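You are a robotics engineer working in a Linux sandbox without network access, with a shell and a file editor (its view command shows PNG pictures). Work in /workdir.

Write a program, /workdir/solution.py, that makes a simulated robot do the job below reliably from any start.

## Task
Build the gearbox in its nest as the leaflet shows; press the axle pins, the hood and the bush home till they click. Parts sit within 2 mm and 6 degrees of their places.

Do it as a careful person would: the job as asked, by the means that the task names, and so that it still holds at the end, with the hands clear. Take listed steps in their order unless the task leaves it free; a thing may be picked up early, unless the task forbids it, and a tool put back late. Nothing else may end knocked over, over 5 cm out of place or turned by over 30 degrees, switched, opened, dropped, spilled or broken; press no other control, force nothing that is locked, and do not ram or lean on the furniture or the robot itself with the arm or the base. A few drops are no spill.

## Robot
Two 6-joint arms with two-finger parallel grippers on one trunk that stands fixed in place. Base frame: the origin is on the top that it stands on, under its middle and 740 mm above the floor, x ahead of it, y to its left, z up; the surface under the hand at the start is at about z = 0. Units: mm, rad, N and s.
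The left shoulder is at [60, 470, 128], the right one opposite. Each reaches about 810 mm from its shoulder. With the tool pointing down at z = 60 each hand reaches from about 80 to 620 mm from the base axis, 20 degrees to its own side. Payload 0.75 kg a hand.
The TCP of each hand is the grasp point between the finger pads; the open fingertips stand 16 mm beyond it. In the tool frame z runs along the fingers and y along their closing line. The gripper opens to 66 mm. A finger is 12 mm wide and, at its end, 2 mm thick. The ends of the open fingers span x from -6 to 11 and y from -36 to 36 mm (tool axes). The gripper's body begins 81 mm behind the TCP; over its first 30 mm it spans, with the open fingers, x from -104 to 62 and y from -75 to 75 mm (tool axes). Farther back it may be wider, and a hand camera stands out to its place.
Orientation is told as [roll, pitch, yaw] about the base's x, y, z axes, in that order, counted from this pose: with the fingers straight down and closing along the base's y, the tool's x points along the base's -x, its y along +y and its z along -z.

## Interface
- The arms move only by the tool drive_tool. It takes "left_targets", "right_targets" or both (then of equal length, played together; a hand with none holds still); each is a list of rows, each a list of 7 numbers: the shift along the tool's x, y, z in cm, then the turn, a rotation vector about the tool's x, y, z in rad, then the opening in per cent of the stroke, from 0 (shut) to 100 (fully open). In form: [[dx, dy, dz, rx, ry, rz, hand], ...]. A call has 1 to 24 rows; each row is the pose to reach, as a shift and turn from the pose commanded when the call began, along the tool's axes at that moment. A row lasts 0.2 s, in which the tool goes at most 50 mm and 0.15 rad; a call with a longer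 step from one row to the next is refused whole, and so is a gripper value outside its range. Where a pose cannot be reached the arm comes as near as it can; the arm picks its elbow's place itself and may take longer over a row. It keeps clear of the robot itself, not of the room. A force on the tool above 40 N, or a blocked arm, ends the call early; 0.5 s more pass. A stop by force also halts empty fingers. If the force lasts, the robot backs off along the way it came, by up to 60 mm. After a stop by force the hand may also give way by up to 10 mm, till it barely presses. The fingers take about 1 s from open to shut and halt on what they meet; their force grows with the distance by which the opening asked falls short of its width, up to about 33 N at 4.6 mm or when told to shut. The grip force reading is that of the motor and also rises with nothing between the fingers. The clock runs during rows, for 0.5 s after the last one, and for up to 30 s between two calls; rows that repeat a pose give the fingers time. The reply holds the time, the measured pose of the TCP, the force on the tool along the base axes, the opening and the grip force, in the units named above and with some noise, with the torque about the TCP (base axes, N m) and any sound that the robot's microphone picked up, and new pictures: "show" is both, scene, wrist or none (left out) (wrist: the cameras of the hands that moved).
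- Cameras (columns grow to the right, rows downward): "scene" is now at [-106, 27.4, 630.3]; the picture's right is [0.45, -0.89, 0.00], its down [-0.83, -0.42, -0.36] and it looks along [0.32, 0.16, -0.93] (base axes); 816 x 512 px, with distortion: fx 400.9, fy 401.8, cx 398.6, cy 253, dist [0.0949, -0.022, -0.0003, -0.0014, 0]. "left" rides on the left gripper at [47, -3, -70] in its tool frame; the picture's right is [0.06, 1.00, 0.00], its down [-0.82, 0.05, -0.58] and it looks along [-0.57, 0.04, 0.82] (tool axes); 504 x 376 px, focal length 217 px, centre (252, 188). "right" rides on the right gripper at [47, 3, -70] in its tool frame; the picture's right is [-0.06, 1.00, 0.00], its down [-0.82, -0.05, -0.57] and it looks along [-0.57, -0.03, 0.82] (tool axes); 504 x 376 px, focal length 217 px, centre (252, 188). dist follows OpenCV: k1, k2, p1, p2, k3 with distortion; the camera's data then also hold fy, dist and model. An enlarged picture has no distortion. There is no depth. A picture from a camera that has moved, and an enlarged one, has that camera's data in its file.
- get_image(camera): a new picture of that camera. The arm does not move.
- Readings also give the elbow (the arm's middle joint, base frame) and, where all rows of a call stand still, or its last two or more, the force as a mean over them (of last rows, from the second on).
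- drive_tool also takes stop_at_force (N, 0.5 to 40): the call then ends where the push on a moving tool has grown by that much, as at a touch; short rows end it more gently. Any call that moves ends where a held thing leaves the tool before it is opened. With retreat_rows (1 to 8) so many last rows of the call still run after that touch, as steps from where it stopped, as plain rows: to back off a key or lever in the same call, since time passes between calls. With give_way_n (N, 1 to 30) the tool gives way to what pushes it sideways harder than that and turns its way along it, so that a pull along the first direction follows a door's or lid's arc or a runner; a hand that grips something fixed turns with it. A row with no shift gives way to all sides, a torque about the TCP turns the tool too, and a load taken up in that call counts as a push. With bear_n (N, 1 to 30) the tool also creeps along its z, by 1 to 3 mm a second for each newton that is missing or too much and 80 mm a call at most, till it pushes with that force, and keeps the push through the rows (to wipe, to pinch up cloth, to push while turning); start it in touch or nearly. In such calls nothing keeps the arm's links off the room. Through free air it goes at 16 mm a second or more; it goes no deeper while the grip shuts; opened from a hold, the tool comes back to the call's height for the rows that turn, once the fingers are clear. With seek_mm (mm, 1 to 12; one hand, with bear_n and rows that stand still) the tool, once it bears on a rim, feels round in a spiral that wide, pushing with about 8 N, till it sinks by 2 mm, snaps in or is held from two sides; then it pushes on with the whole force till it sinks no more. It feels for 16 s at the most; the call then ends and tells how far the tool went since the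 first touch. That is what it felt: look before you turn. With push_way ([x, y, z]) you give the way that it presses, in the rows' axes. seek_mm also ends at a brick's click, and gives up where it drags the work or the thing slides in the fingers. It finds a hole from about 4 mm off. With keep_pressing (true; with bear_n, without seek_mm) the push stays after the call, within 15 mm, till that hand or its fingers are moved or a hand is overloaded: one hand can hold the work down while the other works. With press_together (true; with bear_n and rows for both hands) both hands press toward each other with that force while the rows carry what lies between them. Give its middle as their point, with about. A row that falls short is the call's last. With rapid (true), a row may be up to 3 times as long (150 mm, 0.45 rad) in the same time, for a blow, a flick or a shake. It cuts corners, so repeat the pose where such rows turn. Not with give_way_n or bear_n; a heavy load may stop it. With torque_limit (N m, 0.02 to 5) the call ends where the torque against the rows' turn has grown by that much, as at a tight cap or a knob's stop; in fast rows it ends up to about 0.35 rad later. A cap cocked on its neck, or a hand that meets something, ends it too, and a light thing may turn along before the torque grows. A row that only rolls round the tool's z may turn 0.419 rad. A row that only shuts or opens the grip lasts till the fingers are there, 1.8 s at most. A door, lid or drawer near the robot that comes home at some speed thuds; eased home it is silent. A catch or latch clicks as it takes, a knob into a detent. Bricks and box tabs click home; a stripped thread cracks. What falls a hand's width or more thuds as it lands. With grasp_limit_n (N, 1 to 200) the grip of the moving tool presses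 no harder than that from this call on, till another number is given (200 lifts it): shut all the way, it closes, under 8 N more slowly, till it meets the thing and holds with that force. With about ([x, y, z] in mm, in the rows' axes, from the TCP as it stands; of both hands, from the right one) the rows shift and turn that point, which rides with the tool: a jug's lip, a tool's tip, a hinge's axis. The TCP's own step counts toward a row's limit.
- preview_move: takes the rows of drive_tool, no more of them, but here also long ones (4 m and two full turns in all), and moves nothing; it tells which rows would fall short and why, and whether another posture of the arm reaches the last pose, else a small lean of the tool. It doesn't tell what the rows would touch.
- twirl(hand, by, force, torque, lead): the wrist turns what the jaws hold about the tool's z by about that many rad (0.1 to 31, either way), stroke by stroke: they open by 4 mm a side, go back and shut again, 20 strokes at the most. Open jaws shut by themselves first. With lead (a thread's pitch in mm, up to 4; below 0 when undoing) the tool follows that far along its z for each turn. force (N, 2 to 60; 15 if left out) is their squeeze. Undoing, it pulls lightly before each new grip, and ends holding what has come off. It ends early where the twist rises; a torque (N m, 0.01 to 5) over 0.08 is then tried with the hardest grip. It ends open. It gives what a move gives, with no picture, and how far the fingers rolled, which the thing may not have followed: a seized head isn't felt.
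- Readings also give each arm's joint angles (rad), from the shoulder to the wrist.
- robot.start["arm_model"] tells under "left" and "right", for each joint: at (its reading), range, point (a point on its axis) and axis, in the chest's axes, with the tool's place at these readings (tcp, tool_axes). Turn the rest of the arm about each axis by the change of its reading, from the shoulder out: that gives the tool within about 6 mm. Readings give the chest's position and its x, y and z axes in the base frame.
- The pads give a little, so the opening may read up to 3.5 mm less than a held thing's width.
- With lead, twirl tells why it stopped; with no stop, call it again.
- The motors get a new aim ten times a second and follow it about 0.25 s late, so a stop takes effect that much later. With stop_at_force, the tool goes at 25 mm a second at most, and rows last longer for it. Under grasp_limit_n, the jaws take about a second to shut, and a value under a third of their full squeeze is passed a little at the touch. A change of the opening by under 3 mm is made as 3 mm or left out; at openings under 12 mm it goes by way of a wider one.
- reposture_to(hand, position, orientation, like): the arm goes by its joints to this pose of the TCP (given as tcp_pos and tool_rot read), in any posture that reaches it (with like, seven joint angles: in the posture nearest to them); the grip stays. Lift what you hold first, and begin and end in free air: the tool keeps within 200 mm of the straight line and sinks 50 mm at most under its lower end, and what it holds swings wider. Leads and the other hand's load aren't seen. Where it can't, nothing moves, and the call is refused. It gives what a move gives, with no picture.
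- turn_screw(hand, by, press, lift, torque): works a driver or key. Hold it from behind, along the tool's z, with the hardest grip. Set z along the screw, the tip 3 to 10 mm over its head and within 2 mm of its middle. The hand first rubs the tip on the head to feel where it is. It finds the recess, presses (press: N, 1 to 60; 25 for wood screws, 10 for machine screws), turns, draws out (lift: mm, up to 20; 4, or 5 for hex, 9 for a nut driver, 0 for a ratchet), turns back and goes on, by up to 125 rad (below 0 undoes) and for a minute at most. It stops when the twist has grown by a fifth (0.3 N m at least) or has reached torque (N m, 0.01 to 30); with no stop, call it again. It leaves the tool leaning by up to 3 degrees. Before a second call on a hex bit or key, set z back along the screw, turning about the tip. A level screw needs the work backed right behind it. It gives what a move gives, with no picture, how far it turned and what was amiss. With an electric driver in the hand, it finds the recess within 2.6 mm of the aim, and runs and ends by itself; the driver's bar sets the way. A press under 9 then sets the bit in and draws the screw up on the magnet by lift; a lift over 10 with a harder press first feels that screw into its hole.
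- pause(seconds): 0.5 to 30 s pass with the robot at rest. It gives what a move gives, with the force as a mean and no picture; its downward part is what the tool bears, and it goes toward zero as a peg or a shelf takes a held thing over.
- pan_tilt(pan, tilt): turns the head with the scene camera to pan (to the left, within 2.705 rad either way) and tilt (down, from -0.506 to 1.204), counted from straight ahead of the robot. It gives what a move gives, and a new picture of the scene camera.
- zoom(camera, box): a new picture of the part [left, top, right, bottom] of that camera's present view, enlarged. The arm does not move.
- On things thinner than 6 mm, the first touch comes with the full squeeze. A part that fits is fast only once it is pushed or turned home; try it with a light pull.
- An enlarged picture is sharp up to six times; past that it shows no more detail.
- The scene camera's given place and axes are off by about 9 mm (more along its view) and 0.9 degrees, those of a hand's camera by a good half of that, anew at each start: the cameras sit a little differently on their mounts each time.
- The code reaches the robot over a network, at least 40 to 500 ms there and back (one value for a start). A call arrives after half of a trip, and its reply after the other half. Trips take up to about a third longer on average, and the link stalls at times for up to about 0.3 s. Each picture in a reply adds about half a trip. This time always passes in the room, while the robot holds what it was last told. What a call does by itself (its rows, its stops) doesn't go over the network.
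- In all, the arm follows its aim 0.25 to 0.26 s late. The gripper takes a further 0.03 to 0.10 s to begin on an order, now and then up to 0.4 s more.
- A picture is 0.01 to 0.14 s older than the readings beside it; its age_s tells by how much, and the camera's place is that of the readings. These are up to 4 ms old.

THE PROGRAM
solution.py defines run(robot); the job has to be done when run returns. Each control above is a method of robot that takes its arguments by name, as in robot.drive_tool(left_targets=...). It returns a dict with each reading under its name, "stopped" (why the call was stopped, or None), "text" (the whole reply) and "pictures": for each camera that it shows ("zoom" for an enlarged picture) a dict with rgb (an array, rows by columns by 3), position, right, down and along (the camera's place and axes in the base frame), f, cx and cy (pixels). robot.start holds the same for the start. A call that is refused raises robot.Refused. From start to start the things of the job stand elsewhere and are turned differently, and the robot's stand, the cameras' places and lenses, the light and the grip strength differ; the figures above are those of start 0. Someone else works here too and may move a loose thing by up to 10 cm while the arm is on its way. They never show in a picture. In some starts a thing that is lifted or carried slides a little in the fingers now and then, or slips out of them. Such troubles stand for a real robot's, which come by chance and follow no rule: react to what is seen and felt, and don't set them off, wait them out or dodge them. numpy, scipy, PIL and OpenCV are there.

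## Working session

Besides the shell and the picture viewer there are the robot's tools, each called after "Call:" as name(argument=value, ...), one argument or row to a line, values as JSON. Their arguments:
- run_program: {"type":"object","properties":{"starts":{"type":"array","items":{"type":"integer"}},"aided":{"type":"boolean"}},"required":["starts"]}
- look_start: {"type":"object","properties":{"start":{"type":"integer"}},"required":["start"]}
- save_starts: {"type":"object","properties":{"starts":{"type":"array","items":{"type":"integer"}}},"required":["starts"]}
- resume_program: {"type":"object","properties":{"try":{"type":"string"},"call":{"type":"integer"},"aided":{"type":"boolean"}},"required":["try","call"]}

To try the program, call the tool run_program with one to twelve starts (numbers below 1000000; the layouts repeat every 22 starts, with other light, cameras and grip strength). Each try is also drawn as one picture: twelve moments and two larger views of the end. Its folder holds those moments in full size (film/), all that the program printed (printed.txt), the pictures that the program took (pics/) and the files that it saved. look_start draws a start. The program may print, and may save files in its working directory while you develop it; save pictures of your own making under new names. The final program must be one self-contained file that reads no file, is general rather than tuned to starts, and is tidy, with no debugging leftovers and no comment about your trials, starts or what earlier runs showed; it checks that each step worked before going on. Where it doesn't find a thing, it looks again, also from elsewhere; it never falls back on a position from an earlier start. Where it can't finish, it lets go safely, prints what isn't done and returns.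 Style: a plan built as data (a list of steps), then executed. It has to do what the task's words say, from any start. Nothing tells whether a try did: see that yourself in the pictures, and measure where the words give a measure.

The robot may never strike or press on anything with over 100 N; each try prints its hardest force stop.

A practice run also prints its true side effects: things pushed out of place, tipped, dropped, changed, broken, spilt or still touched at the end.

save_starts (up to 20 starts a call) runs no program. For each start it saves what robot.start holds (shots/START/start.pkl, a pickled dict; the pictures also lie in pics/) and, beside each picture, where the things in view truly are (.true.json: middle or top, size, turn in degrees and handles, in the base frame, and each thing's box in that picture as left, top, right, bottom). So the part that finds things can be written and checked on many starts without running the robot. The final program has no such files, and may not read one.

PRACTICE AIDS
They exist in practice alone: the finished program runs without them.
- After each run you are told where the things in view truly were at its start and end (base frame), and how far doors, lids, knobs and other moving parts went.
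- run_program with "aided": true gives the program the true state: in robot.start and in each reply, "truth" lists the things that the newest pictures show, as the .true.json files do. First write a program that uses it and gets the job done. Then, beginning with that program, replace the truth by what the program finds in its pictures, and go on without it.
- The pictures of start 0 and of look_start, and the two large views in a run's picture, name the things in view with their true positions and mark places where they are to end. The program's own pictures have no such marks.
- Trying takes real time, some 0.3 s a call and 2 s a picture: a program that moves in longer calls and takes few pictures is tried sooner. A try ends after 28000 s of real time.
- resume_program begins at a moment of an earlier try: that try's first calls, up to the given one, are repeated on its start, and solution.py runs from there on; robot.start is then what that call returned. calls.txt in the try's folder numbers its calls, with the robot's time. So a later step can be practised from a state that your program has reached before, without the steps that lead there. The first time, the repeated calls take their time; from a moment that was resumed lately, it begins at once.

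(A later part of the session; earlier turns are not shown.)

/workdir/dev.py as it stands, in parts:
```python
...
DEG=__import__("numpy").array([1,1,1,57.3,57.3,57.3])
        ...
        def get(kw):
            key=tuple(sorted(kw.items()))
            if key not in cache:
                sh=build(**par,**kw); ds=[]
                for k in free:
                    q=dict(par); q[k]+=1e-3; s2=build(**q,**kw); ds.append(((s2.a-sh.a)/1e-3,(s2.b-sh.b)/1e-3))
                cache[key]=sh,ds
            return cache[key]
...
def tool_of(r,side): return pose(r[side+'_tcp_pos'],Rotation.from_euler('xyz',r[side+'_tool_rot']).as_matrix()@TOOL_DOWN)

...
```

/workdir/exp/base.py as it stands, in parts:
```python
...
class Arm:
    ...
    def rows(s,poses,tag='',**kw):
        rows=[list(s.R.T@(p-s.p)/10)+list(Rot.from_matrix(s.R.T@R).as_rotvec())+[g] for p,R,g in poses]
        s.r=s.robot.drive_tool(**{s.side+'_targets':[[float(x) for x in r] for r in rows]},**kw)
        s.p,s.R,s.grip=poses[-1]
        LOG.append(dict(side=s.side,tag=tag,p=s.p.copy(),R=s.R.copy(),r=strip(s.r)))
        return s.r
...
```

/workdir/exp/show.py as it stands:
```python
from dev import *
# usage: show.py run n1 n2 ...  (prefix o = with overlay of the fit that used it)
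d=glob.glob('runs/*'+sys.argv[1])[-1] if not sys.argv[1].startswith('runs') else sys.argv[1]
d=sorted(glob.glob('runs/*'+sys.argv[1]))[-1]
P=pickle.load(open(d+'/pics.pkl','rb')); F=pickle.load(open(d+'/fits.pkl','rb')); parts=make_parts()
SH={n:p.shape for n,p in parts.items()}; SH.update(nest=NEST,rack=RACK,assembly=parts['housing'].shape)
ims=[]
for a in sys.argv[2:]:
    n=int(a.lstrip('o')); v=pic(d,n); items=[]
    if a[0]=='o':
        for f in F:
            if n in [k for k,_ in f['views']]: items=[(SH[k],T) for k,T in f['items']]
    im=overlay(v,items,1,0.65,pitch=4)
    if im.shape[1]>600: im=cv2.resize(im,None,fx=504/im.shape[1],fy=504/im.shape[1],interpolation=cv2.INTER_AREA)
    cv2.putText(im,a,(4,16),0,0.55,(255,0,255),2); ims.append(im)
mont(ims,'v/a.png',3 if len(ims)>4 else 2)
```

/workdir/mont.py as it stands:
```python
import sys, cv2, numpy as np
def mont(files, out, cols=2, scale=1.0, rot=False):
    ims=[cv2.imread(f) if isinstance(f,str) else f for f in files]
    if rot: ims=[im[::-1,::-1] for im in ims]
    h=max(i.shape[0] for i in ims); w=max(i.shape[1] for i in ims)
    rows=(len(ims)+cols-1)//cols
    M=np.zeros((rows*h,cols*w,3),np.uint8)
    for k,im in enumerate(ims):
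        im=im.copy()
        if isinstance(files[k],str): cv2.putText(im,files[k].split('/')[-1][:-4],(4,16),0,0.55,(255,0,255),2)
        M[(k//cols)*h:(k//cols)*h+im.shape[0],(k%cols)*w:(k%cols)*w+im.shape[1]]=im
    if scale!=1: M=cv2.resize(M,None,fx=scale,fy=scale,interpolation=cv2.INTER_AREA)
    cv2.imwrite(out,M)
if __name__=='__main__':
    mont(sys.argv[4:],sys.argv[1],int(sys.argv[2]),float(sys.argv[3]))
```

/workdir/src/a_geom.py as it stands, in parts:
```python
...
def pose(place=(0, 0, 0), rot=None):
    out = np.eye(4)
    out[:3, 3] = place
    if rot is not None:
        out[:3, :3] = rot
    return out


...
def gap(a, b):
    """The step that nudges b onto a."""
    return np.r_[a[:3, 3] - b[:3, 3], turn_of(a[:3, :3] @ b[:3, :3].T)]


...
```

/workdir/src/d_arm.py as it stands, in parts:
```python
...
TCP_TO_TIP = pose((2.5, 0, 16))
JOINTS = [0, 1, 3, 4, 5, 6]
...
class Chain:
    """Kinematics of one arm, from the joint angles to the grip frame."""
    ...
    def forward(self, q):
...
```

```bash
cd /workdir && grep -n "def chain_of\|def tool_of\|arm_model" dev.py exp/*.py | head -5; cat > exp/lag2.py <<'EOF'
from dev import *
D=pickle.load(open('/tmp/lag.pkl','rb'))
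st=pickle.load(open(sorted(glob.glob('shots/*/start.pkl'))[0],'rb'))
ch=Chain(st['arm_model']['left'],np.array(st['chest position']))
logs={}
for e in D:
    L=logs.setdefault(e['d'],pickle.load(open(e['d']+'/log.pkl','rb'))); s=e['side']
    hist=[x['r'] for x in L[:e['log']] if x['call']=='drive_tool' and s+'_targets' in x['args']][-14:]
    e['Q']=np.array([np.array(r[s+'_joint angles'])[JOINTS] for r in hist]); r=hist[-1]
    end,J=ch.forward(e['q']); Jt=J.copy(); Jt[:3]+=np.cross(J[3:].T,end[:3,:3]@[-2.5,0,-16]).T
    e['tau']=Jt.T@np.r_[r[s+'_wrist_force'],1e3*np.array(r[s+'_torque'])]/1e3; e['F']=np.array(r[s+'_wrist_force'])
    Jb=J.copy(); Jb[:3]+=np.cross(J[3:].T,end[:3,:3]@[0,0,20]).T; e['J']=Jb
D=[e for e in D if e['side']=='left']
groups={}
for e in D: groups.setdefault((e['d'],e['k']),[]).append(e)
def state(Q,b):
    link=Q[0].copy()
    for q in Q[1:]: link=np.clip(link,q-b,q+b)
    return Q[-1]-link
W=np.array([1,1,.7,60,60,60])
def res(x,mode):
    out=[]
    for g in groups.values():
        if len(g)<2: continue
        y=[]
        for e in g:
            lag=state(e['Q'],np.abs(x[:6])*1e-3)*(mode&1>0)+x[6:]*1e-3*e['tau']*(mode&2>0)
            y.append(gap(e['boss'],g[0]['boss'])-e['J']@lag)
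        y=np.array(y); out.append((y-y.mean(0))*W*math.sqrt(len(g)/(len(g)-1)))
    return np.vstack(out)
print('raw',res(np.zeros(12),0).std(0),np.abs(res(np.zeros(12),0)).max(0))
for mode in (1,2,3):
    r=least_squares(lambda x:np.r_[res(x,mode).ravel(),x*0.01],np.r_[np.ones(6),np.zeros(6)],loss='soft_l1',f_scale=0.3,diff_step=0.05)
    print(mode,r.x,res(r.x,mode).std(0),np.abs(res(r.x,mode)).max(0))
for key,g in groups.items():
    if '029_start97' in key[0] or '029_start103' in key[0]:
        for e in g: print(key[0][-3:],key[1],e['n'],gap(e['boss'],g[0]['boss'])*DEG,'dq',(e['Q'][-1]-e['Q'][-3])[[0,1,2,4]]*1e3,'tau',e['tau'][[0,1,2,4]])
EOF
./r exp/lag2.py
```

```text
dev.py:75:def tool_of(r,side): return pose(r[side+'_tcp_pos'],Rotation.from_euler('xyz',r[side+'_tool_rot']).as_matrix()@TOOL_DOWN)
exp/armerr.py:9:    K=Kin(S['arm_model'][side]); oo=[o for o in O if o['side']==side]
exp/devlog.py:6:    return {k:v for k,v in r.items() if k not in('pictures','truth','arm_model')}
exp/fing.py:3:def tool_of(r,side): return pose(r[side+'_tcp_pos'],Rotation.from_euler('xyz',r[side+'_tool_rot']).as_matrix()@TOOL_DOWN)
exp/look.py:4:        super().__init__(robot,side); s.K=Kin(robot.start['arm_model'][side]); s.dq=np.array(CAL[side]['dq']); s.cam=np.array(CAL[side]['cam'])
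raw [0.16 0.18 0.24 0.11 0.41 0.1 ] [0.67 0.7  0.99 0.48 1.66 0.27]
1 [-0.    0.   -0.01  0.08 -0.    0.36  0.    0.    0.    0.    0.    0.  ] [0.16 0.18 0.25 0.11 0.41 0.1 ] [0.66 0.7  0.99 0.48 1.66 0.26]
2 [ 0.    0.    0.    0.    0.    0.   -0.13  0.1  -0.11  0.73  0.32  2.48] [0.16 0.18 0.24 0.11 0.41 0.1 ] [0.63 0.69 0.95 0.49 1.66 0.27]
3 [ 0.   -0.18 -0.    0.08 -0.    0.38 -0.15  0.17 -0.16  0.81  0.38  3.05] [0.16 0.18 0.23 0.11 0.41 0.1 ] [0.61 0.7  0.93 0.49 1.66 0.26]
103 0 77 [0. 0. 0. 0. 0. 0.] dq [ 298.  443. -708.  267.] tau [-0.02 -0.21 -1.23 -0.6 ]
103 0 79 [-0.01 -0.09 -0.12  0.09  0.23 -0.06] dq [-2. 18. -5.  0.] tau [0.46 0.06 2.02 1.3 ]
103 0 81 [-0.83 -0.1  -0.99  0.03 -1.82 -0.24] dq [0. 0. 0. 0.] tau [-0.18 -5.22 -3.57 -0.05]
103 1 89 [0. 0. 0. 0. 0. 0.] dq [ 350.  477. -724.  261.] tau [ 0.17 -0.45 -0.84 -0.52]
103 1 91 [-0.07 -0.4  -0.38 -0.19 -1.46 -0.18] dq [-1.  9.  3. -3.] tau [0.11 0.17 2.77 1.72]
103 1 93 [ 0.26  0.01 -0.72 -0.34 -0.4  -0.04] dq [ 0.  5. -1.  0.] tau [ 0.28 -2.35 -0.42  0.68]
103 2 161 [0. 0. 0. 0. 0. 0.] dq [ 461.  470. -713.  258.] tau [0.2  1.21 1.67 0.41]
103 2 163 [-0.09 -0.18  0.09  0.03  0.09 -0.05] dq [-2.  7.  2. -2.] tau [0.23 0.31 2.24 1.2 ]
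103 2 165 [ 0.11 -0.04  0.51 -0.   -0.18  0.14] dq [-2.  7.  0. -2.] tau [-0.13 -2.09 -0.39  0.57]
t97 0 85 [0. 0. 0. 0. 0. 0.] dq [ -61.  435. -684.  257.] tau [-0.03 -0.08 -0.96 -0.64]
t97 0 87 [ 0.02 -0.06 -0.11  0.06  0.16  0.01] dq [ 2.  5. -1. -3.] tau [-0.09 -0.51  1.    1.07]
t97 0 89 [-0.37  0.48  1.51 -0.49  1.59 -0.16] dq [ 0.  4.  0. -2.] tau [ 0.06 -2.97  0.47  1.52]
t97 0 91 [ 0.12  0.1   0.05  0.01 -0.    0.07] dq [ -2. -16. -11.   2.] tau [ 0.39  1.54 -0.91 -1.38]
t97 0 93 [ 0.1  -0.27  0.13  0.1   0.15  0.02] dq [0. 3. 0. 2.] tau [ 0.05 -0.93 -0.09  0.52]
t97 0 95 [-0.23  0.36  1.71 -0.14  1.56 -0.17] dq [ 0.  2. -2.  1.] tau [-0.32 -2.82  0.67  1.67]
t97 0 97 [ 0.05 -0.21  0.11 -0.17  0.09  0.19] dq [ -2. -16.  -7.   0.] tau [-0.44  1.25 -1.26 -1.42]
t97 0 99 [-0.25 -0.26 -0.01 -0.04  0.19  0.08] dq [0. 7. 0. 7.] tau [ 0.03 -1.76 -1.06  0.13]
t97 0 101 [-0.19 -0.09  1.73  0.18  1.65 -0.07] dq [ 0.  2.  0. -4.] tau [-0.15 -2.27 -0.99  0.37]
t97 1 109 [0. 0. 0. 0. 0. 0.] dq [ -74.  473. -730.  261.] tau [-0.36  1.52  2.62  1.08]
t97 1 111 [-0.27  0.02  0.25 -0.    0.2  -0.09] dq [ 0. 12. -3. -1.] tau [-0.1  -1.29 -0.7   0.22]
t97 1 113 [-0.11  0.55 -0.   -0.31  0.44 -0.33] dq [0. 2. 0. 0.] tau [-0.13 -3.02 -0.85  0.86]
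t97 2 125 [0. 0. 0. 0. 0. 0.] dq [ -40.  519. -758.  254.] tau [-0.06  0.47  1.    0.34]
t97 2 127 [-0.19 -0.16  0.17  0.   -0.03 -0.16] dq [ 0. 11.  0. -1.] tau [0.71 0.34 2.56 1.58]
t97 2 129 [ 0.   -0.17 -0.17 -0.15 -0.12  0.1 ] dq [ 0. 12. -2. -2.] tau [-0.04 -0.55  1.75  1.37]
```

```bash
cd /workdir && cat > exp/lag3.py <<'EOF'
from dev import *
D=pickle.load(open('/tmp/lag.pkl','rb'))
for e in D:
    if '029_start97' in e['d'] or '029_start103' in e['d']:
        L=pickle.load(open(e['d']+'/log.pkl','rb')); r=[x['r'] for x in L[:e['log']] if x['call']=='drive_tool'][-1]
        print(e['d'][-3:],e['n'],(e['q']-np.array(r['left_joint angles'])[JOINTS])*1e3, e['boss'][:3,3])
EOF
./r exp/lag3.py; grep "asm\|touch" runs/029_start97/out.txt | sed -n 4,22p | cut -c1-90; ./r exp/show.py 029_start97 o89 o95 o101 o113 o129 o87
```

```text
103 77 [ 2.79 -1.13  2.71  0.1  -0.03  3.34] [123.76   5.36  14.91]
103 79 [3.38 0.64 2.83 0.01 1.8  3.27] [123.75   5.27  14.79]
103 81 [ 2.66 -0.98  4.59 -0.54 -1.17  2.09] [122.93   5.26  13.92]
103 89 [ 1.58 -0.84  1.59  0.98 -0.32  2.2 ] [133.16  22.49  19.15]
103 91 [2.47 2.48 0.51 0.3  4.8  2.07] [133.09  22.09  18.77]
103 93 [ 1.63 -1.03  1.95  1.25  0.66  0.94] [133.42  22.5   18.42]
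103 161 [ 1.2  -1.82  1.41 -0.17  0.94  1.43] [123.15  41.35  23.37]
103 163 [3.38 2.7  0.38 0.21 3.65 2.09] [123.06  41.17  23.46]
103 165 [2.46 1.13 0.79 1.2  1.24 2.25] [123.26  41.31  23.88]
t97 85 [-2.51  4.02 -6.13  1.57  1.25 -1.1 ] [119.6    2.82  13.55]
t97 87 [-2.42  4.19 -6.58  0.6   0.68 -1.28] [119.62   2.76  13.44]
t97 89 [-2.67  3.26 -6.34  2.55  0.43 -1.48] [119.22   3.29  15.07]
t97 91 [-1.    2.92 -4.67  1.18  1.37 -2.12] [119.71   2.91  13.6 ]
t97 93 [-2.25  4.58 -6.82  0.89  0.75 -1.62] [119.69   2.54  13.68]
t97 95 [-2.01  4.67 -7.97  1.74  2.18 -2.36] [119.37   3.17  15.26]
t97 97 [-1.2   3.07 -6.43  2.45  1.98 -1.3 ] [119.65   2.6   13.66]
t97 99 [-2.31  3.69 -6.97  2.25 -0.1  -1.67] [119.34   2.56  13.54]
t97 101 [-1.67  3.4  -5.95  0.38  1.68 -0.68] [119.4    2.72  15.28]
t97 109 [-1.93  2.71 -5.16  0.93  0.59 -1.19] [130.05  19.76  18.7 ]
t97 111 [-1.5   3.01 -4.71  0.29  0.7  -0.83] [129.78  19.78  18.96]
t97 113 [-2.14  2.23 -4.29  0.47  0.72 -1.92] [129.94  20.31  18.7 ]
t97 125 [-3.04  2.93 -6.62  1.   -0.09 -2.5 ] [119.41  37.96  23.29]
t97 127 [-2.46  3.84 -8.17  2.02  2.05 -1.58] [119.23  37.8   23.46]
t97 129 [-1.88  5.65 -5.72  1.5   0.42 -1.13] [119.41  37.79  23.12]
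  asm 0.53 838 [ 0.01 -0.31 -0.31 -0.04 -0.16 -0.08]
  asm 0.53 854 [-0.01 -0.34 -0.41  0.04 -0.08 -0.08]
  asm 0.48 705 [-0.1  -0.53 -0.99 -0.03 -0.33  0.04]
  touch [-0.13 -2.68  4.63] pic 89
  asm 0.54 888 [ 0.12 -0.16 -0.22  0.01 -0.24 -0.04]
  asm 0.53 857 [ 0.1  -0.56 -0.2  -0.01 -0.09 -0.05]
  asm 0.47 731 [ 0.1  -0.62 -0.71  0.03 -0.34 -0.04]
  touch [ 1.11 -2.18  4.68] pic 95
  asm 0.55 886 [-0.01 -0.48 -0.19 -0.06 -0.09  0.1 ]
  asm 0.53 863 [-0.27 -0.52 -0.32  0.02 -0.05 -0.03]
  asm 0.45 753 [ 0.14 -1.   -0.46  0.06 -0.1   0.05]
  touch [-0.02  0.04  1.74] pic 101
  asm 0.57 866 [ 0.6  -0.79 -0.04  0.01  0.19  0.16]
  asm 0.56 877 [ 0.29 -0.78  0.18  0.09  0.22  0.01]
  asm 0.57 658 [ 0.38 -0.3  -0.02 -0.22  0.51 -0.18]
  touch [ 0.41 -1.22  6.2 ] pic 113
  asm 0.63 771 [ 0.45 -0.71  0.23 -0.17  0.18  0.17]
  asm 0.53 852 [ 0.32 -0.71  0.   -0.    0.18 -0.04]
  asm 0.61 782 [ 0.13 -1.1  -0.03 -0.08  0.13  0.05]
```

View /workdir/v/a.png

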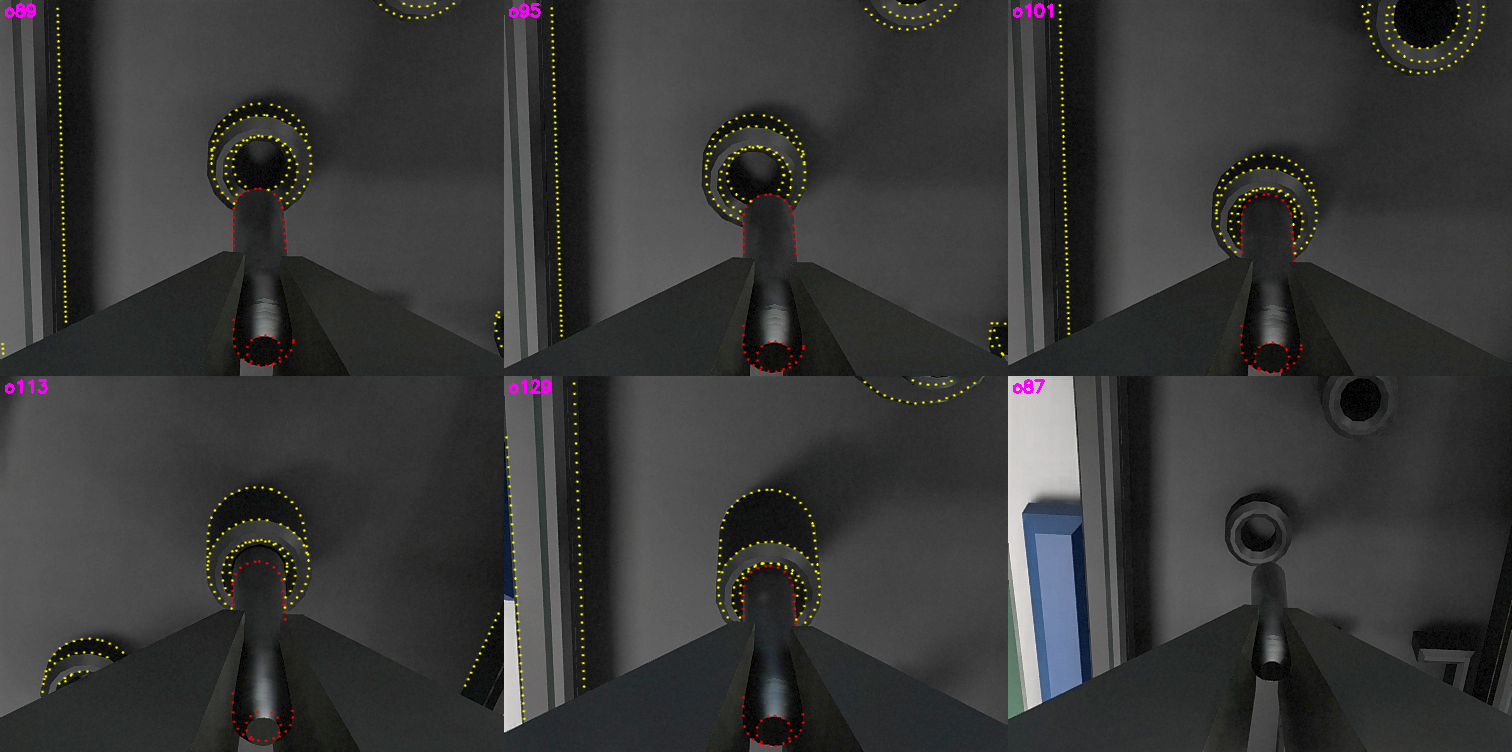

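```bash
cd /workdir && cat > exp/trace.py <<'EOF'
from dev import *
d=sorted(glob.glob('runs/*'+sys.argv[1]))[-1]; side=sys.argv[2]; L=pickle.load(open(d+'/log.pkl','rb')); P=pickle.load(open(d+'/pics.pkl','rb'))
a,b=P[int(sys.argv[3])]['log'],P[int(sys.argv[4])]['log']
byl={p['log']:p for p in P}
def cam(p): m=p['meta']; return pose(m['position'],np.array([m['right'],m['down'],m['along']]).T)
print([k for k in L[a-1]['r']])
for n in range(a-3,b+2):
    e=L[n-1]; r=e['r']
    if side+'_tool_rot' in r:
        T=tool_of(r,side)@TCP_TO_TIP@pose((0,0,15.5)); rows=list(e['args'].values())[0]
        print(n,e['call'][:5],'t',r.get('clock'),T[:3,3].round(1),np.array(r[side+'_joint angles'])[JOINTS]*1e3,np.array(rows[-1][:6])*[10,10,10,1e3,1e3,1e3] if e['call']=='drive_tool' else '')
    elif n in byl:
        print(n,e['call'][:5],'t',r.get('clock'),(byl[n]['grip']@pose((0,0,15.5)))[:3,3].round(1),(byl[n]['q']*1e3).round(1))
EOF
./r exp/trace.py 029_start97 left 93 95; grep -n "pic 91" -A22 runs/029_start97/out.txt | cut -c1-100
```

```text
['stopped', 'text', '4.00 times; it has an f, cx and cy of its own']
201 drive t 284.0 [113.6 -12.4  21.8] [1466.  492. 1459.  -12. 1124.  -77.] [ 0.1  -0.13  0.23  0.56  1.8   2.28]
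202 drive t 285.4 [113.8 -12.8  21.8] [1466.  492. 1459.  -12. 1124.  -77.] [ 2.3  -0.22  9.96  1.69 20.73  0.07]
203 get_i t None [121.2  -2.1  19.7] [1463.7  496.3 1452.2  -11.1 1124.7  -78.6]
204 zoom t None [121.2  -2.1  19.5] [1463.8  496.6 1452.2  -11.1 1124.8  -78.6]
205 drive t 287.7 [113.3 -10.2  18.9] [1466.  499. 1459.  -12. 1133.  -77.] [ 0.85  0.13 -0.    0.32  4.2  -0.4 ]
206 drive t 289.1 [113.7 -11.6  18.9] [1466.  499. 1457.  -14. 1127.  -77.] [-1.16  0.01 -0.   -0.45 -5.76  0.17]
207 drive t 290.5 [112.6 -12.2  19. ] [1468.  499. 1457.  -14. 1127.  -72.] [-0.04 -0.31 -0.    0.03 -0.06  0.65]
208 drive t 291.9 [112.7 -12.2  18.9] [1468.  499. 1457.  -16. 1126.  -72.] [ 0.3   0.16  0.    0.09  1.41 -0.39]
209 drive t 293.3 [112.7 -12.7  18.7] [1468.  501. 1457.  -14. 1124.  -72.] [ 0.61 -0.06  2.73  0.46  5.67  0.02]
210 drive t 294.7 [113.6 -12.3  18.1] [1466.  501. 1457.  -12. 1126.  -77.] [-0.15  0.24  0.   -0.09 -0.86 -0.48]
211 drive t 296.1 [113.6 -12.2  17.1] [1466.  503. 1457.  -12. 1126.  -75.] [-0.15  0.09  0.   -0.07 -0.8  -0.15]
212 drive t 297.5 [113.5 -12.4  17. ] [1466.  504. 1456.  -12. 1126.  -75.] [-0.   -0.14 -0.    0.02  0.05  0.3 ]
213 drive t 298.9 [113.5 -12.4  16.9] [1466.  504. 1456.  -12. 1126.  -75.] [ 0.53  0.07 -0.    0.2   2.63 -0.23]
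214 drive t 300.3 [113.5 -12.4  16.6] [1466.  506. 1454.  -12. 1127.  -75.] [ 1.08 -0.11  4.84  0.82 10.07  0.04]
215 drive t 301.6 [113.5 -12.4  16.6] [1466.  506. 1454.  -12. 1127.  -75.] [ 0.71 -0.07  3.21  0.54  6.66  0.02]
216 get_i t None [120.8  -1.6  14.5] [1464.   510.7 1446.   -10.3 1129.2  -77.4]
217 zoom t None [120.8  -1.6  14.5] [1464.   510.7 1446.   -10.3 1129.2  -77.4]
218 drive t 303.5 [114.3 -13.4  17.1] [1464.  508. 1449.  -12. 1129.  -79.] [ -5.77   1.4  -15.32  -1.42 -35.03  -2.53]
121:  held 0.73 78 [ 0.01  0.01  0.   -0.04  0.04 -0.  ] pic 91
122-  asm 0.54 888 [ 0.12 -0.16 -0.22  0.01 -0.24 -0.04]
123-      settle [ 0.04  5.13  0.8   0.32 -0.15  0.01]
124-      settle [-0.21  1.92  0.48  0.15  0.06  0.09]
125-      settle [-0.21  1.92 -5.02  0.15  0.06  0.01]
126-      settle [-0.01  0.57 -3.74 -0.21  0.06  0.01]
127-      settle [-0.28  0.29 -1.8  -0.27  0.13  0.12]
128-      settle [-0.87  0.84 -1.   -0.18  0.28 -0.28]
129-      settle [-0.28  0.16  0.41 -0.35  0.09  0.01]
130-  asm 0.53 857 [ 0.1  -0.56 -0.2  -0.01 -0.09 -0.05]
131-      settle [-1.3   1.41 -5.55 -0.2   0.22  0.  ] 1
132-      settle [-0.01 -1.93 -2.8  -0.79  0.25  0.09] 1
133-      settle [-0.48 -0.56 -2.73 -0.49  0.32  0.08] 1
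134-      settle [ 0.59  0.07 -2.82 -0.45  0.34 -0.04] 1
135-      settle [ 0.49  0.09 -2.72 -0.44  0.34 -0.04] 1
136-      settle [ 0.47  0.6  -2.49 -0.29  0.35 -0.04] 1
137-      settle [-0.37  0.36 -1.92 -0.33  0.28 -0.03] 1
138-      settle [-0.4   0.42 -0.95 -0.33  0.29 -0.03] 1
139-      settle [-0.31  0.64 -0.85 -0.32  0.3  -0.03] 1
140-      settle [-0.31  0.67 -0.75 -0.31  0.3  -0.03] 1
141-  hover [ 0.33 -0.85  4.3   0.22 -0.31  0.03] entry 4.05 (0, 0)
142-      creep 3.45 0.28 [119.91  -0.18]
143-      creep 3.17 0.0 [119.91  -0.18]
```

```bash
cd /workdir && wc -l src/*.py && cat build && cat src/d_arm.py
```

```text
   281 src/a_geom.py
   170 src/b_fit.py
   138 src/c_models.py
   152 src/c_search.py
   293 src/d_arm.py
    87 src/e_hand.py
    65 src/e_head.py
    73 src/f_parts.py
   103 src/g_room.py
    73 src/h_grasp.py
   553 src/i_job.py
  1988 total
#!/bin/bash
cd /workdir; cat src/*.py "$@" > solution.py; python3 -m py_compile solution.py


# ---------------------------------------------------------------- the arms

STROKE = 66.0
TCP_TO_TIP = pose((2.5, 0, 16))
JOINTS = [0, 1, 3, 4, 5, 6]
BASE, SHOULDER, WRIST = 0, 1, 4
JOINT_SETS = [np.flatnonzero([(n >> j) & 1 for j in range(6)]) for n in range(1, 64)]
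PLAY = np.array([3.4, 22.0, 9.0, 2.4, 4.2, 2.2]) * 1e-3
SAG = np.array([0.0, -7.0, 0.0, 8.0, 0.0, -4.0]) * 1e-3
JITTER = np.array([1.0, 2.0, 4.0, 2.2, 3.0, 3.0]) * 1e-3
STIFFNESS = np.array([90.0, 150.0, 200.0, 130.0, 60.0, 20.0]) * 1e3


class Setback(Exception):
    """A step did not work out; it may be tried again."""


def steps(start, goal, pace):
    """Poses along a straight line, at most pace mm apart."""
    step = gap(goal, start)
    count = int(max(norm(step[:3]) / pace, norm(step[3:]) / 0.12)) + 1
    return [nudged(start, step * k / count) for k in range(1, count + 1)]


class Ear:
    """Counts the catches that are heard to take, and those heard to let go."""

    def __init__(self):
        self.clicks = self.pops = 0

    def hear(self, reply):
        heard = str(reply.get("heard"))
        self.clicks += heard.count("snap") + heard.count("click")
        self.pops += heard.count("pop")


class Chain:
    """Kinematics of one arm, from the joint angles to the grip frame."""

    def __init__(self, model, chest):
        self.rest = np.array(model["at"])[JOINTS]
        self.range = np.array(model["range"])[JOINTS]
        self.points = np.array(model["point"])[JOINTS] + chest
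        self.axes = unit(np.array(model["axis"])[JOINTS])
        tool = Rotation.from_matrix(np.array(model["tool_axes"]).T).as_matrix()
        self.end = pose(np.array(model["tcp"]) + chest, tool) @ TCP_TO_TIP

    def forward(self, q):
        rot, shift = np.eye(3), np.zeros(3)
        axes, points = np.zeros((6, 3)), np.zeros((6, 3))
        for j in range(6):
            axes[j], points[j] = rot @ self.axes[j], rot @ self.points[j] + shift
            rot = rot @ turn(self.axes[j] * (q[j] - self.rest[j]))
            shift = points[j] - rot @ self.points[j]
        end = pose(shift, rot) @ self.end
        return end, np.vstack([np.cross(axes, end[:3, 3] - points).T, axes.T])

    def solve(self, target, q):
        """Joint angles near q for a pose, or None."""
        scale = np.array([1, 1, 1, 200, 200, 200.0])
        for _ in range(25):
            end, jac = self.forward(q)
            miss = gap(target, end) * scale
            if np.abs(miss).max() < 0.005:
                return q
            jac = jac * scale[:, None]
            step = np.linalg.solve(jac.T @ jac + np.eye(6) * 4, jac.T @ miss)
            q = q + step * min(1.0, 0.4 / np.abs(step).max())
        return None


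class Arm:
    """One arm, steered in joint space against the play that friction gives each joint."""

    def __init__(self, robot, side, ear):
        self.robot, self.side, self.ear = robot, side, ear
        self.chain = Chain(robot.start["arm_model"][side], np.array(robot.start["chest position"]))
        self.offsets = np.zeros(6)
        self.jaws = STROKE
        self.take(robot.start)
        self.aim = self.q.copy()
        self.play = PLAY.copy()
        self.doubt = np.tile(np.diag([0.01 ** 2, 0.002 ** 2]), (6, 1, 1))

    def take(self, reply):
        self.reply = reply
        tool = Rotation.from_euler("xyz", reply[self.side + "_tool_rot"]).as_matrix() @ TOOL_DOWN
        self.q = np.array(reply[self.side + "_joint angles"])[JOINTS]
        self.sense(pose(reply[self.side + "_tcp_pos"], tool) @ TCP_TO_TIP)
        self.opening = float(reply[self.side + "_opening"])
        self.force = np.array(reply[self.side + "_wrist_force"], float)
        self.ear.hear(reply)

    def sense(self, read):
        self.read = read
        solved = self.chain.solve(read, self.q)
        self.q = self.q if solved is None else solved

    @property
    def grip(self):
        """Where the grip frame truly is, as far as the calibration tells."""
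        return self.chain.forward(self.q + self.offsets)[0]

    def angles_along(self, poses, margin=0.0):
        """Readings that put the grip at each pose in turn, each joint by a margin inside its range."""
        q, out = self.q + self.offsets, []
        low, high = np.minimum(self.chain.range[:, 0] + margin, self.q - 0.01), np.maximum(self.chain.range[:, 1] - margin, self.q + 0.01)
        for target in poses:
            q = self.chain.solve(target, q)
            if q is None or np.any(q - self.offsets < low) or np.any(q - self.offsets > high):
                raise Setback("the %s hand cannot reach there" % self.side)
            out.append(q - self.offsets)
        return out

    def rows_for(self, aims, opening):
        back, rows, last = inv(self.chain.forward(self.aim)[0] @ inv(TCP_TO_TIP)), [], np.zeros(3)
        for aim in aims:
            tool = back @ self.chain.forward(aim)[0] @ inv(TCP_TO_TIP)
            short = turn_of(tool[:3, :3])
            last = min(short, short - 2 * math.pi * unit(short), key=lambda way: norm(way - last))
            rows.append([float(v) for v in np.r_[tool[:3, 3] / 10, last, 100 * min(opening / STROKE, 1)]])
        return {self.side + "_targets": rows}

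    def send(self, aims):
        """Plays joint aims as rows; returns whether all of them ran."""
        fine, last = [], self.aim
        for aim in aims:
            step = gap(self.chain.forward(aim)[0], self.chain.forward(last)[0])
            parts = int(max(norm(step[:3]) / 44, norm(step[3:]) / 0.14)) + 1
            fine += [last + (aim - last) * k / parts for k in range(1, parts + 1)]
            last = aim
        for first in range(0, len(fine), 20):
            batch = fine[first:first + 20]
            reply = self.robot.drive_tool(**self.rows_for(batch, self.jaws))
            self.take(reply)
            self.doubt[:, 0, 0] += np.square(0.01 * np.abs(batch[-1] - self.aim).max() + 0.0004)
            short = re.search(r"out of reach.*?row (\d+).*?short by ([\d.]+)", reply["text"])
            if reply["stopped"]:
                self.aim = self.q.copy()
            elif short:
                before, last = ([self.aim] + batch)[int(short[1]) - 1:int(short[1]) + 1]
                step = norm(gap(self.chain.forward(last)[0], self.chain.forward(before)[0])[:3])
                self.aim = last + (before - last) * min(float(short[2]) / (step + 0.1), 1)
            else:
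                self.aim = batch[-1]
                continue
            self.doubt[:] = np.diag([0.012 ** 2, 0.002 ** 2])
            return False
        return True

    def leading(self, path):
        """Aims that lead the joints along a path of readings, each ahead of it by the joint's play."""
        aims, side, mark = [], np.zeros(6), self.q.copy()
        for q in path:
            moved = np.abs(q - mark) > 0.0003
            side = np.where(moved, np.sign(q - mark), side)
            mark = np.where(moved, q, mark)
            aims.append(q + SAG + self.play * side)
        return aims, side

    def follow(self, path, keep=()):
        """Runs along a path and comes to rest, learning the joints' sag and play; joints in keep hold their aims."""
        aims, side = self.leading(path)
        before, kept = self.q, np.isin(np.arange(6), keep)
        if not self.send([np.where(kept, self.aim, aim) for aim in aims + aims[-1:] + [path[-1] + SAG]]):
            return False
        for j in np.flatnonzero(~kept):
            way = side[j] or np.sign(self.q[j] - before[j]) * (abs(self.q[j] - before[j]) > 0.005)
            if way:
                seen = np.array([1.0, way])
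                gain = self.doubt[j] @ seen / (seen @ self.doubt[j] @ seen + JITTER[j] ** 2)
                surprise = np.clip(path[-1][j] - self.q[j] + self.play[j] * (side[j] - way), -0.03, 0.03)
                self.aim[j] -= gain[0] * surprise
                self.play[j] = np.clip(self.play[j] + gain[1] * surprise, 0.4 * PLAY[j], 2.0 * PLAY[j])
                self.doubt[j] -= np.outer(gain, seen @ self.doubt[j])
                self.doubt[j] += np.diag([0.0003 ** 2, 0.0001 ** 2])
        return True

    def line(self, target, pace=30.0):
        """A straight move of the grip; pace in mm a row."""
        return self.follow(self.angles_along(steps(self.grip, target, pace)))

    def rise(self, height, pace=12.0):
        goal = raised(self.grip, height)
        for _ in range(3):
            try:
                self.line(goal, pace)
            except Setback:
                self.sink(self.grip[2, 3] - goal[2, 3])
            if self.grip[2, 3] > goal[2, 3] - 7:
                return

    def levers(self, point=np.zeros(3)):
        """How a point that rides with the grip moves with each joint."""
        end, jac = self.chain.forward(self.q + self.offsets)
        jac[:3] += np.cross(jac[3:].T, end[:3, :3] @ point).T
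        return jac

    def miss(self, target, point, above=0.0):
        """The step onto the shoulder's arc through a pose, so high above that pose; with its change by joint."""
        jac, shear = self.levers(point), np.eye(6)
        shear[[0, 1, 3, 4], 2] = -jac[[0, 1, 3, 4], SHOULDER] / jac[2, SHOULDER]
        return shear @ gap(target @ pose(point), self.grip @ pose(point)) + above * np.eye(6)[2], shear @ jac

    def trim(self, miss, jac, within, keep):
        """One correction by as few joints as will do."""
        scale = 1 / np.array(within)[[0, 0, 1, 2, 2, 3]]
        miss, jac = miss * scale, jac * scale[:, None]
        jolt = np.square(jac * JITTER).sum(0)
        best, least = None, np.inf
        for joints in JOINT_SETS:
            step = np.linalg.lstsq(jac[:, joints], miss, rcond=None)[0]
            cost = np.square(miss - jac[:, joints] @ step).sum() + 0.5 * jolt[joints].sum()
            if cost < least and not np.isin(joints, keep).any():
                best, least = (joints, step), cost
        q = self.q.copy()
        q[best[0]] += 0.85 * best[1]
        return self.follow([q], keep)

    def settle(self, target, within, point=np.zeros(3), above=0.0, tries=6, keep=()):
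        """Trims till a point that rides with the grip is within (across, upward, tilt, yaw) of its place."""
        for left in range(tries, -1, -1):
            miss, jac = self.miss(target, point, above)
            note("      settle", miss * DEG, *keep[:1])  #dev
            if all(np.array([norm(miss[:2]), abs(miss[2]), norm(miss[3:5]), abs(miss[5])]) < within):
                return True
            if not left or not self.trim(miss, jac, within, keep):
                return False

    def steer(self, target, within, point=np.zeros(3)):
        """Trims sideways only, by the base and the wrist's pitch."""
        return self.settle(target, (within, 50, 1, 1), point, tries=4, keep=(1, 2, 3, 5))

    def close_in(self, target, point):
        """Steers, and creeps down, in turn, till a point that rides with the grip is just above its place."""
        for _ in range(5):
            self.steer(target, 0.35, point)
            height = -self.miss(target, point)[0][2]
            if height < 2.7:
                return
            self.creep(min(2.2, height - 1.8))

    def sink(self, depth):
        """Goes down, or up, by the shoulder alone, which strays least; what is in the way is only touched lightly."""
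        step = -depth / self.levers()[2, SHOULDER] * np.eye(6)[SHOULDER]
        rows = int(abs(depth) / 2.5) + 1
        aims = self.leading([self.q + step * k / rows for k in range(1, rows + 1)])[0]
        return self.send(aims + aims[-1:])

    def creep(self, depth, plumb=False):
        """Moves the shoulder's aim on downward; with plumb, the wrist's pitch makes up for the arc."""
        jac, aim = self.levers(), self.aim.copy()
        step = -depth / jac[2, SHOULDER]
        aim[SHOULDER] = max(aim[SHOULDER], (self.q + SAG + 0.8 * self.play)[SHOULDER]) + step
        if plumb:
            bend = -0.8 * step * (jac[:2, SHOULDER] @ jac[:2, WRIST]) / (jac[:2, WRIST] @ jac[:2, WRIST])
            aim[[BASE, WRIST]] = (self.q + SAG)[[BASE, WRIST]] + [0, bend + 0.6 * self.play[WRIST] * np.sign(bend)]
        return self.send([(self.aim + aim) / 2, aim, aim])

    def creep_to(self, level, slack, plumb=False):
        """Creeps down till the grip is at a level, or has fallen short by slack mm against something."""
        short = 0.0
        while self.grip[2, 3] > level + 0.5 and short < slack:
            before = self.grip[2, 3]
            step = min(3.5, before - level)
            if not self.creep(step, plumb):
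                return
            short = max(0.0, short + step - (before - self.grip[2, 3]))
            note("      creep", step, before - self.grip[2, 3], self.grip[:2, 3])  #dev

    def wiggle(self, radius):
        """Circles sideways about the present aim, by the base and the wrist's pitch."""
        joints, aims = [BASE, WRIST], []
        swing = radius / np.linalg.norm(self.levers()[:2, joints], axis=0) + PLAY[joints]
        for a in np.arange(12) * math.pi / 6:
            aims.append(self.aim.copy())
            aims[-1][joints] += swing * [math.sin(a), math.sin(3 * a)]
        return self.send(aims + [self.aim])

    def press(self, force):
        """Adds the joint deflections that push down with a force, and leaves the push on."""
        bend = -force * self.levers()[2] / STIFFNESS
        last = self.q + SAG + bend + self.play * np.sign(bend) * (np.abs(bend) > self.play / 2)
        return self.send([self.aim + (last - self.aim) * min(k / 4, 1) for k in range(1, 7)])

    def relax(self):
        return self.send([self.q + SAG])

    def set_jaws(self, opening):
        self.jaws = opening
        self.send([self.aim])
```

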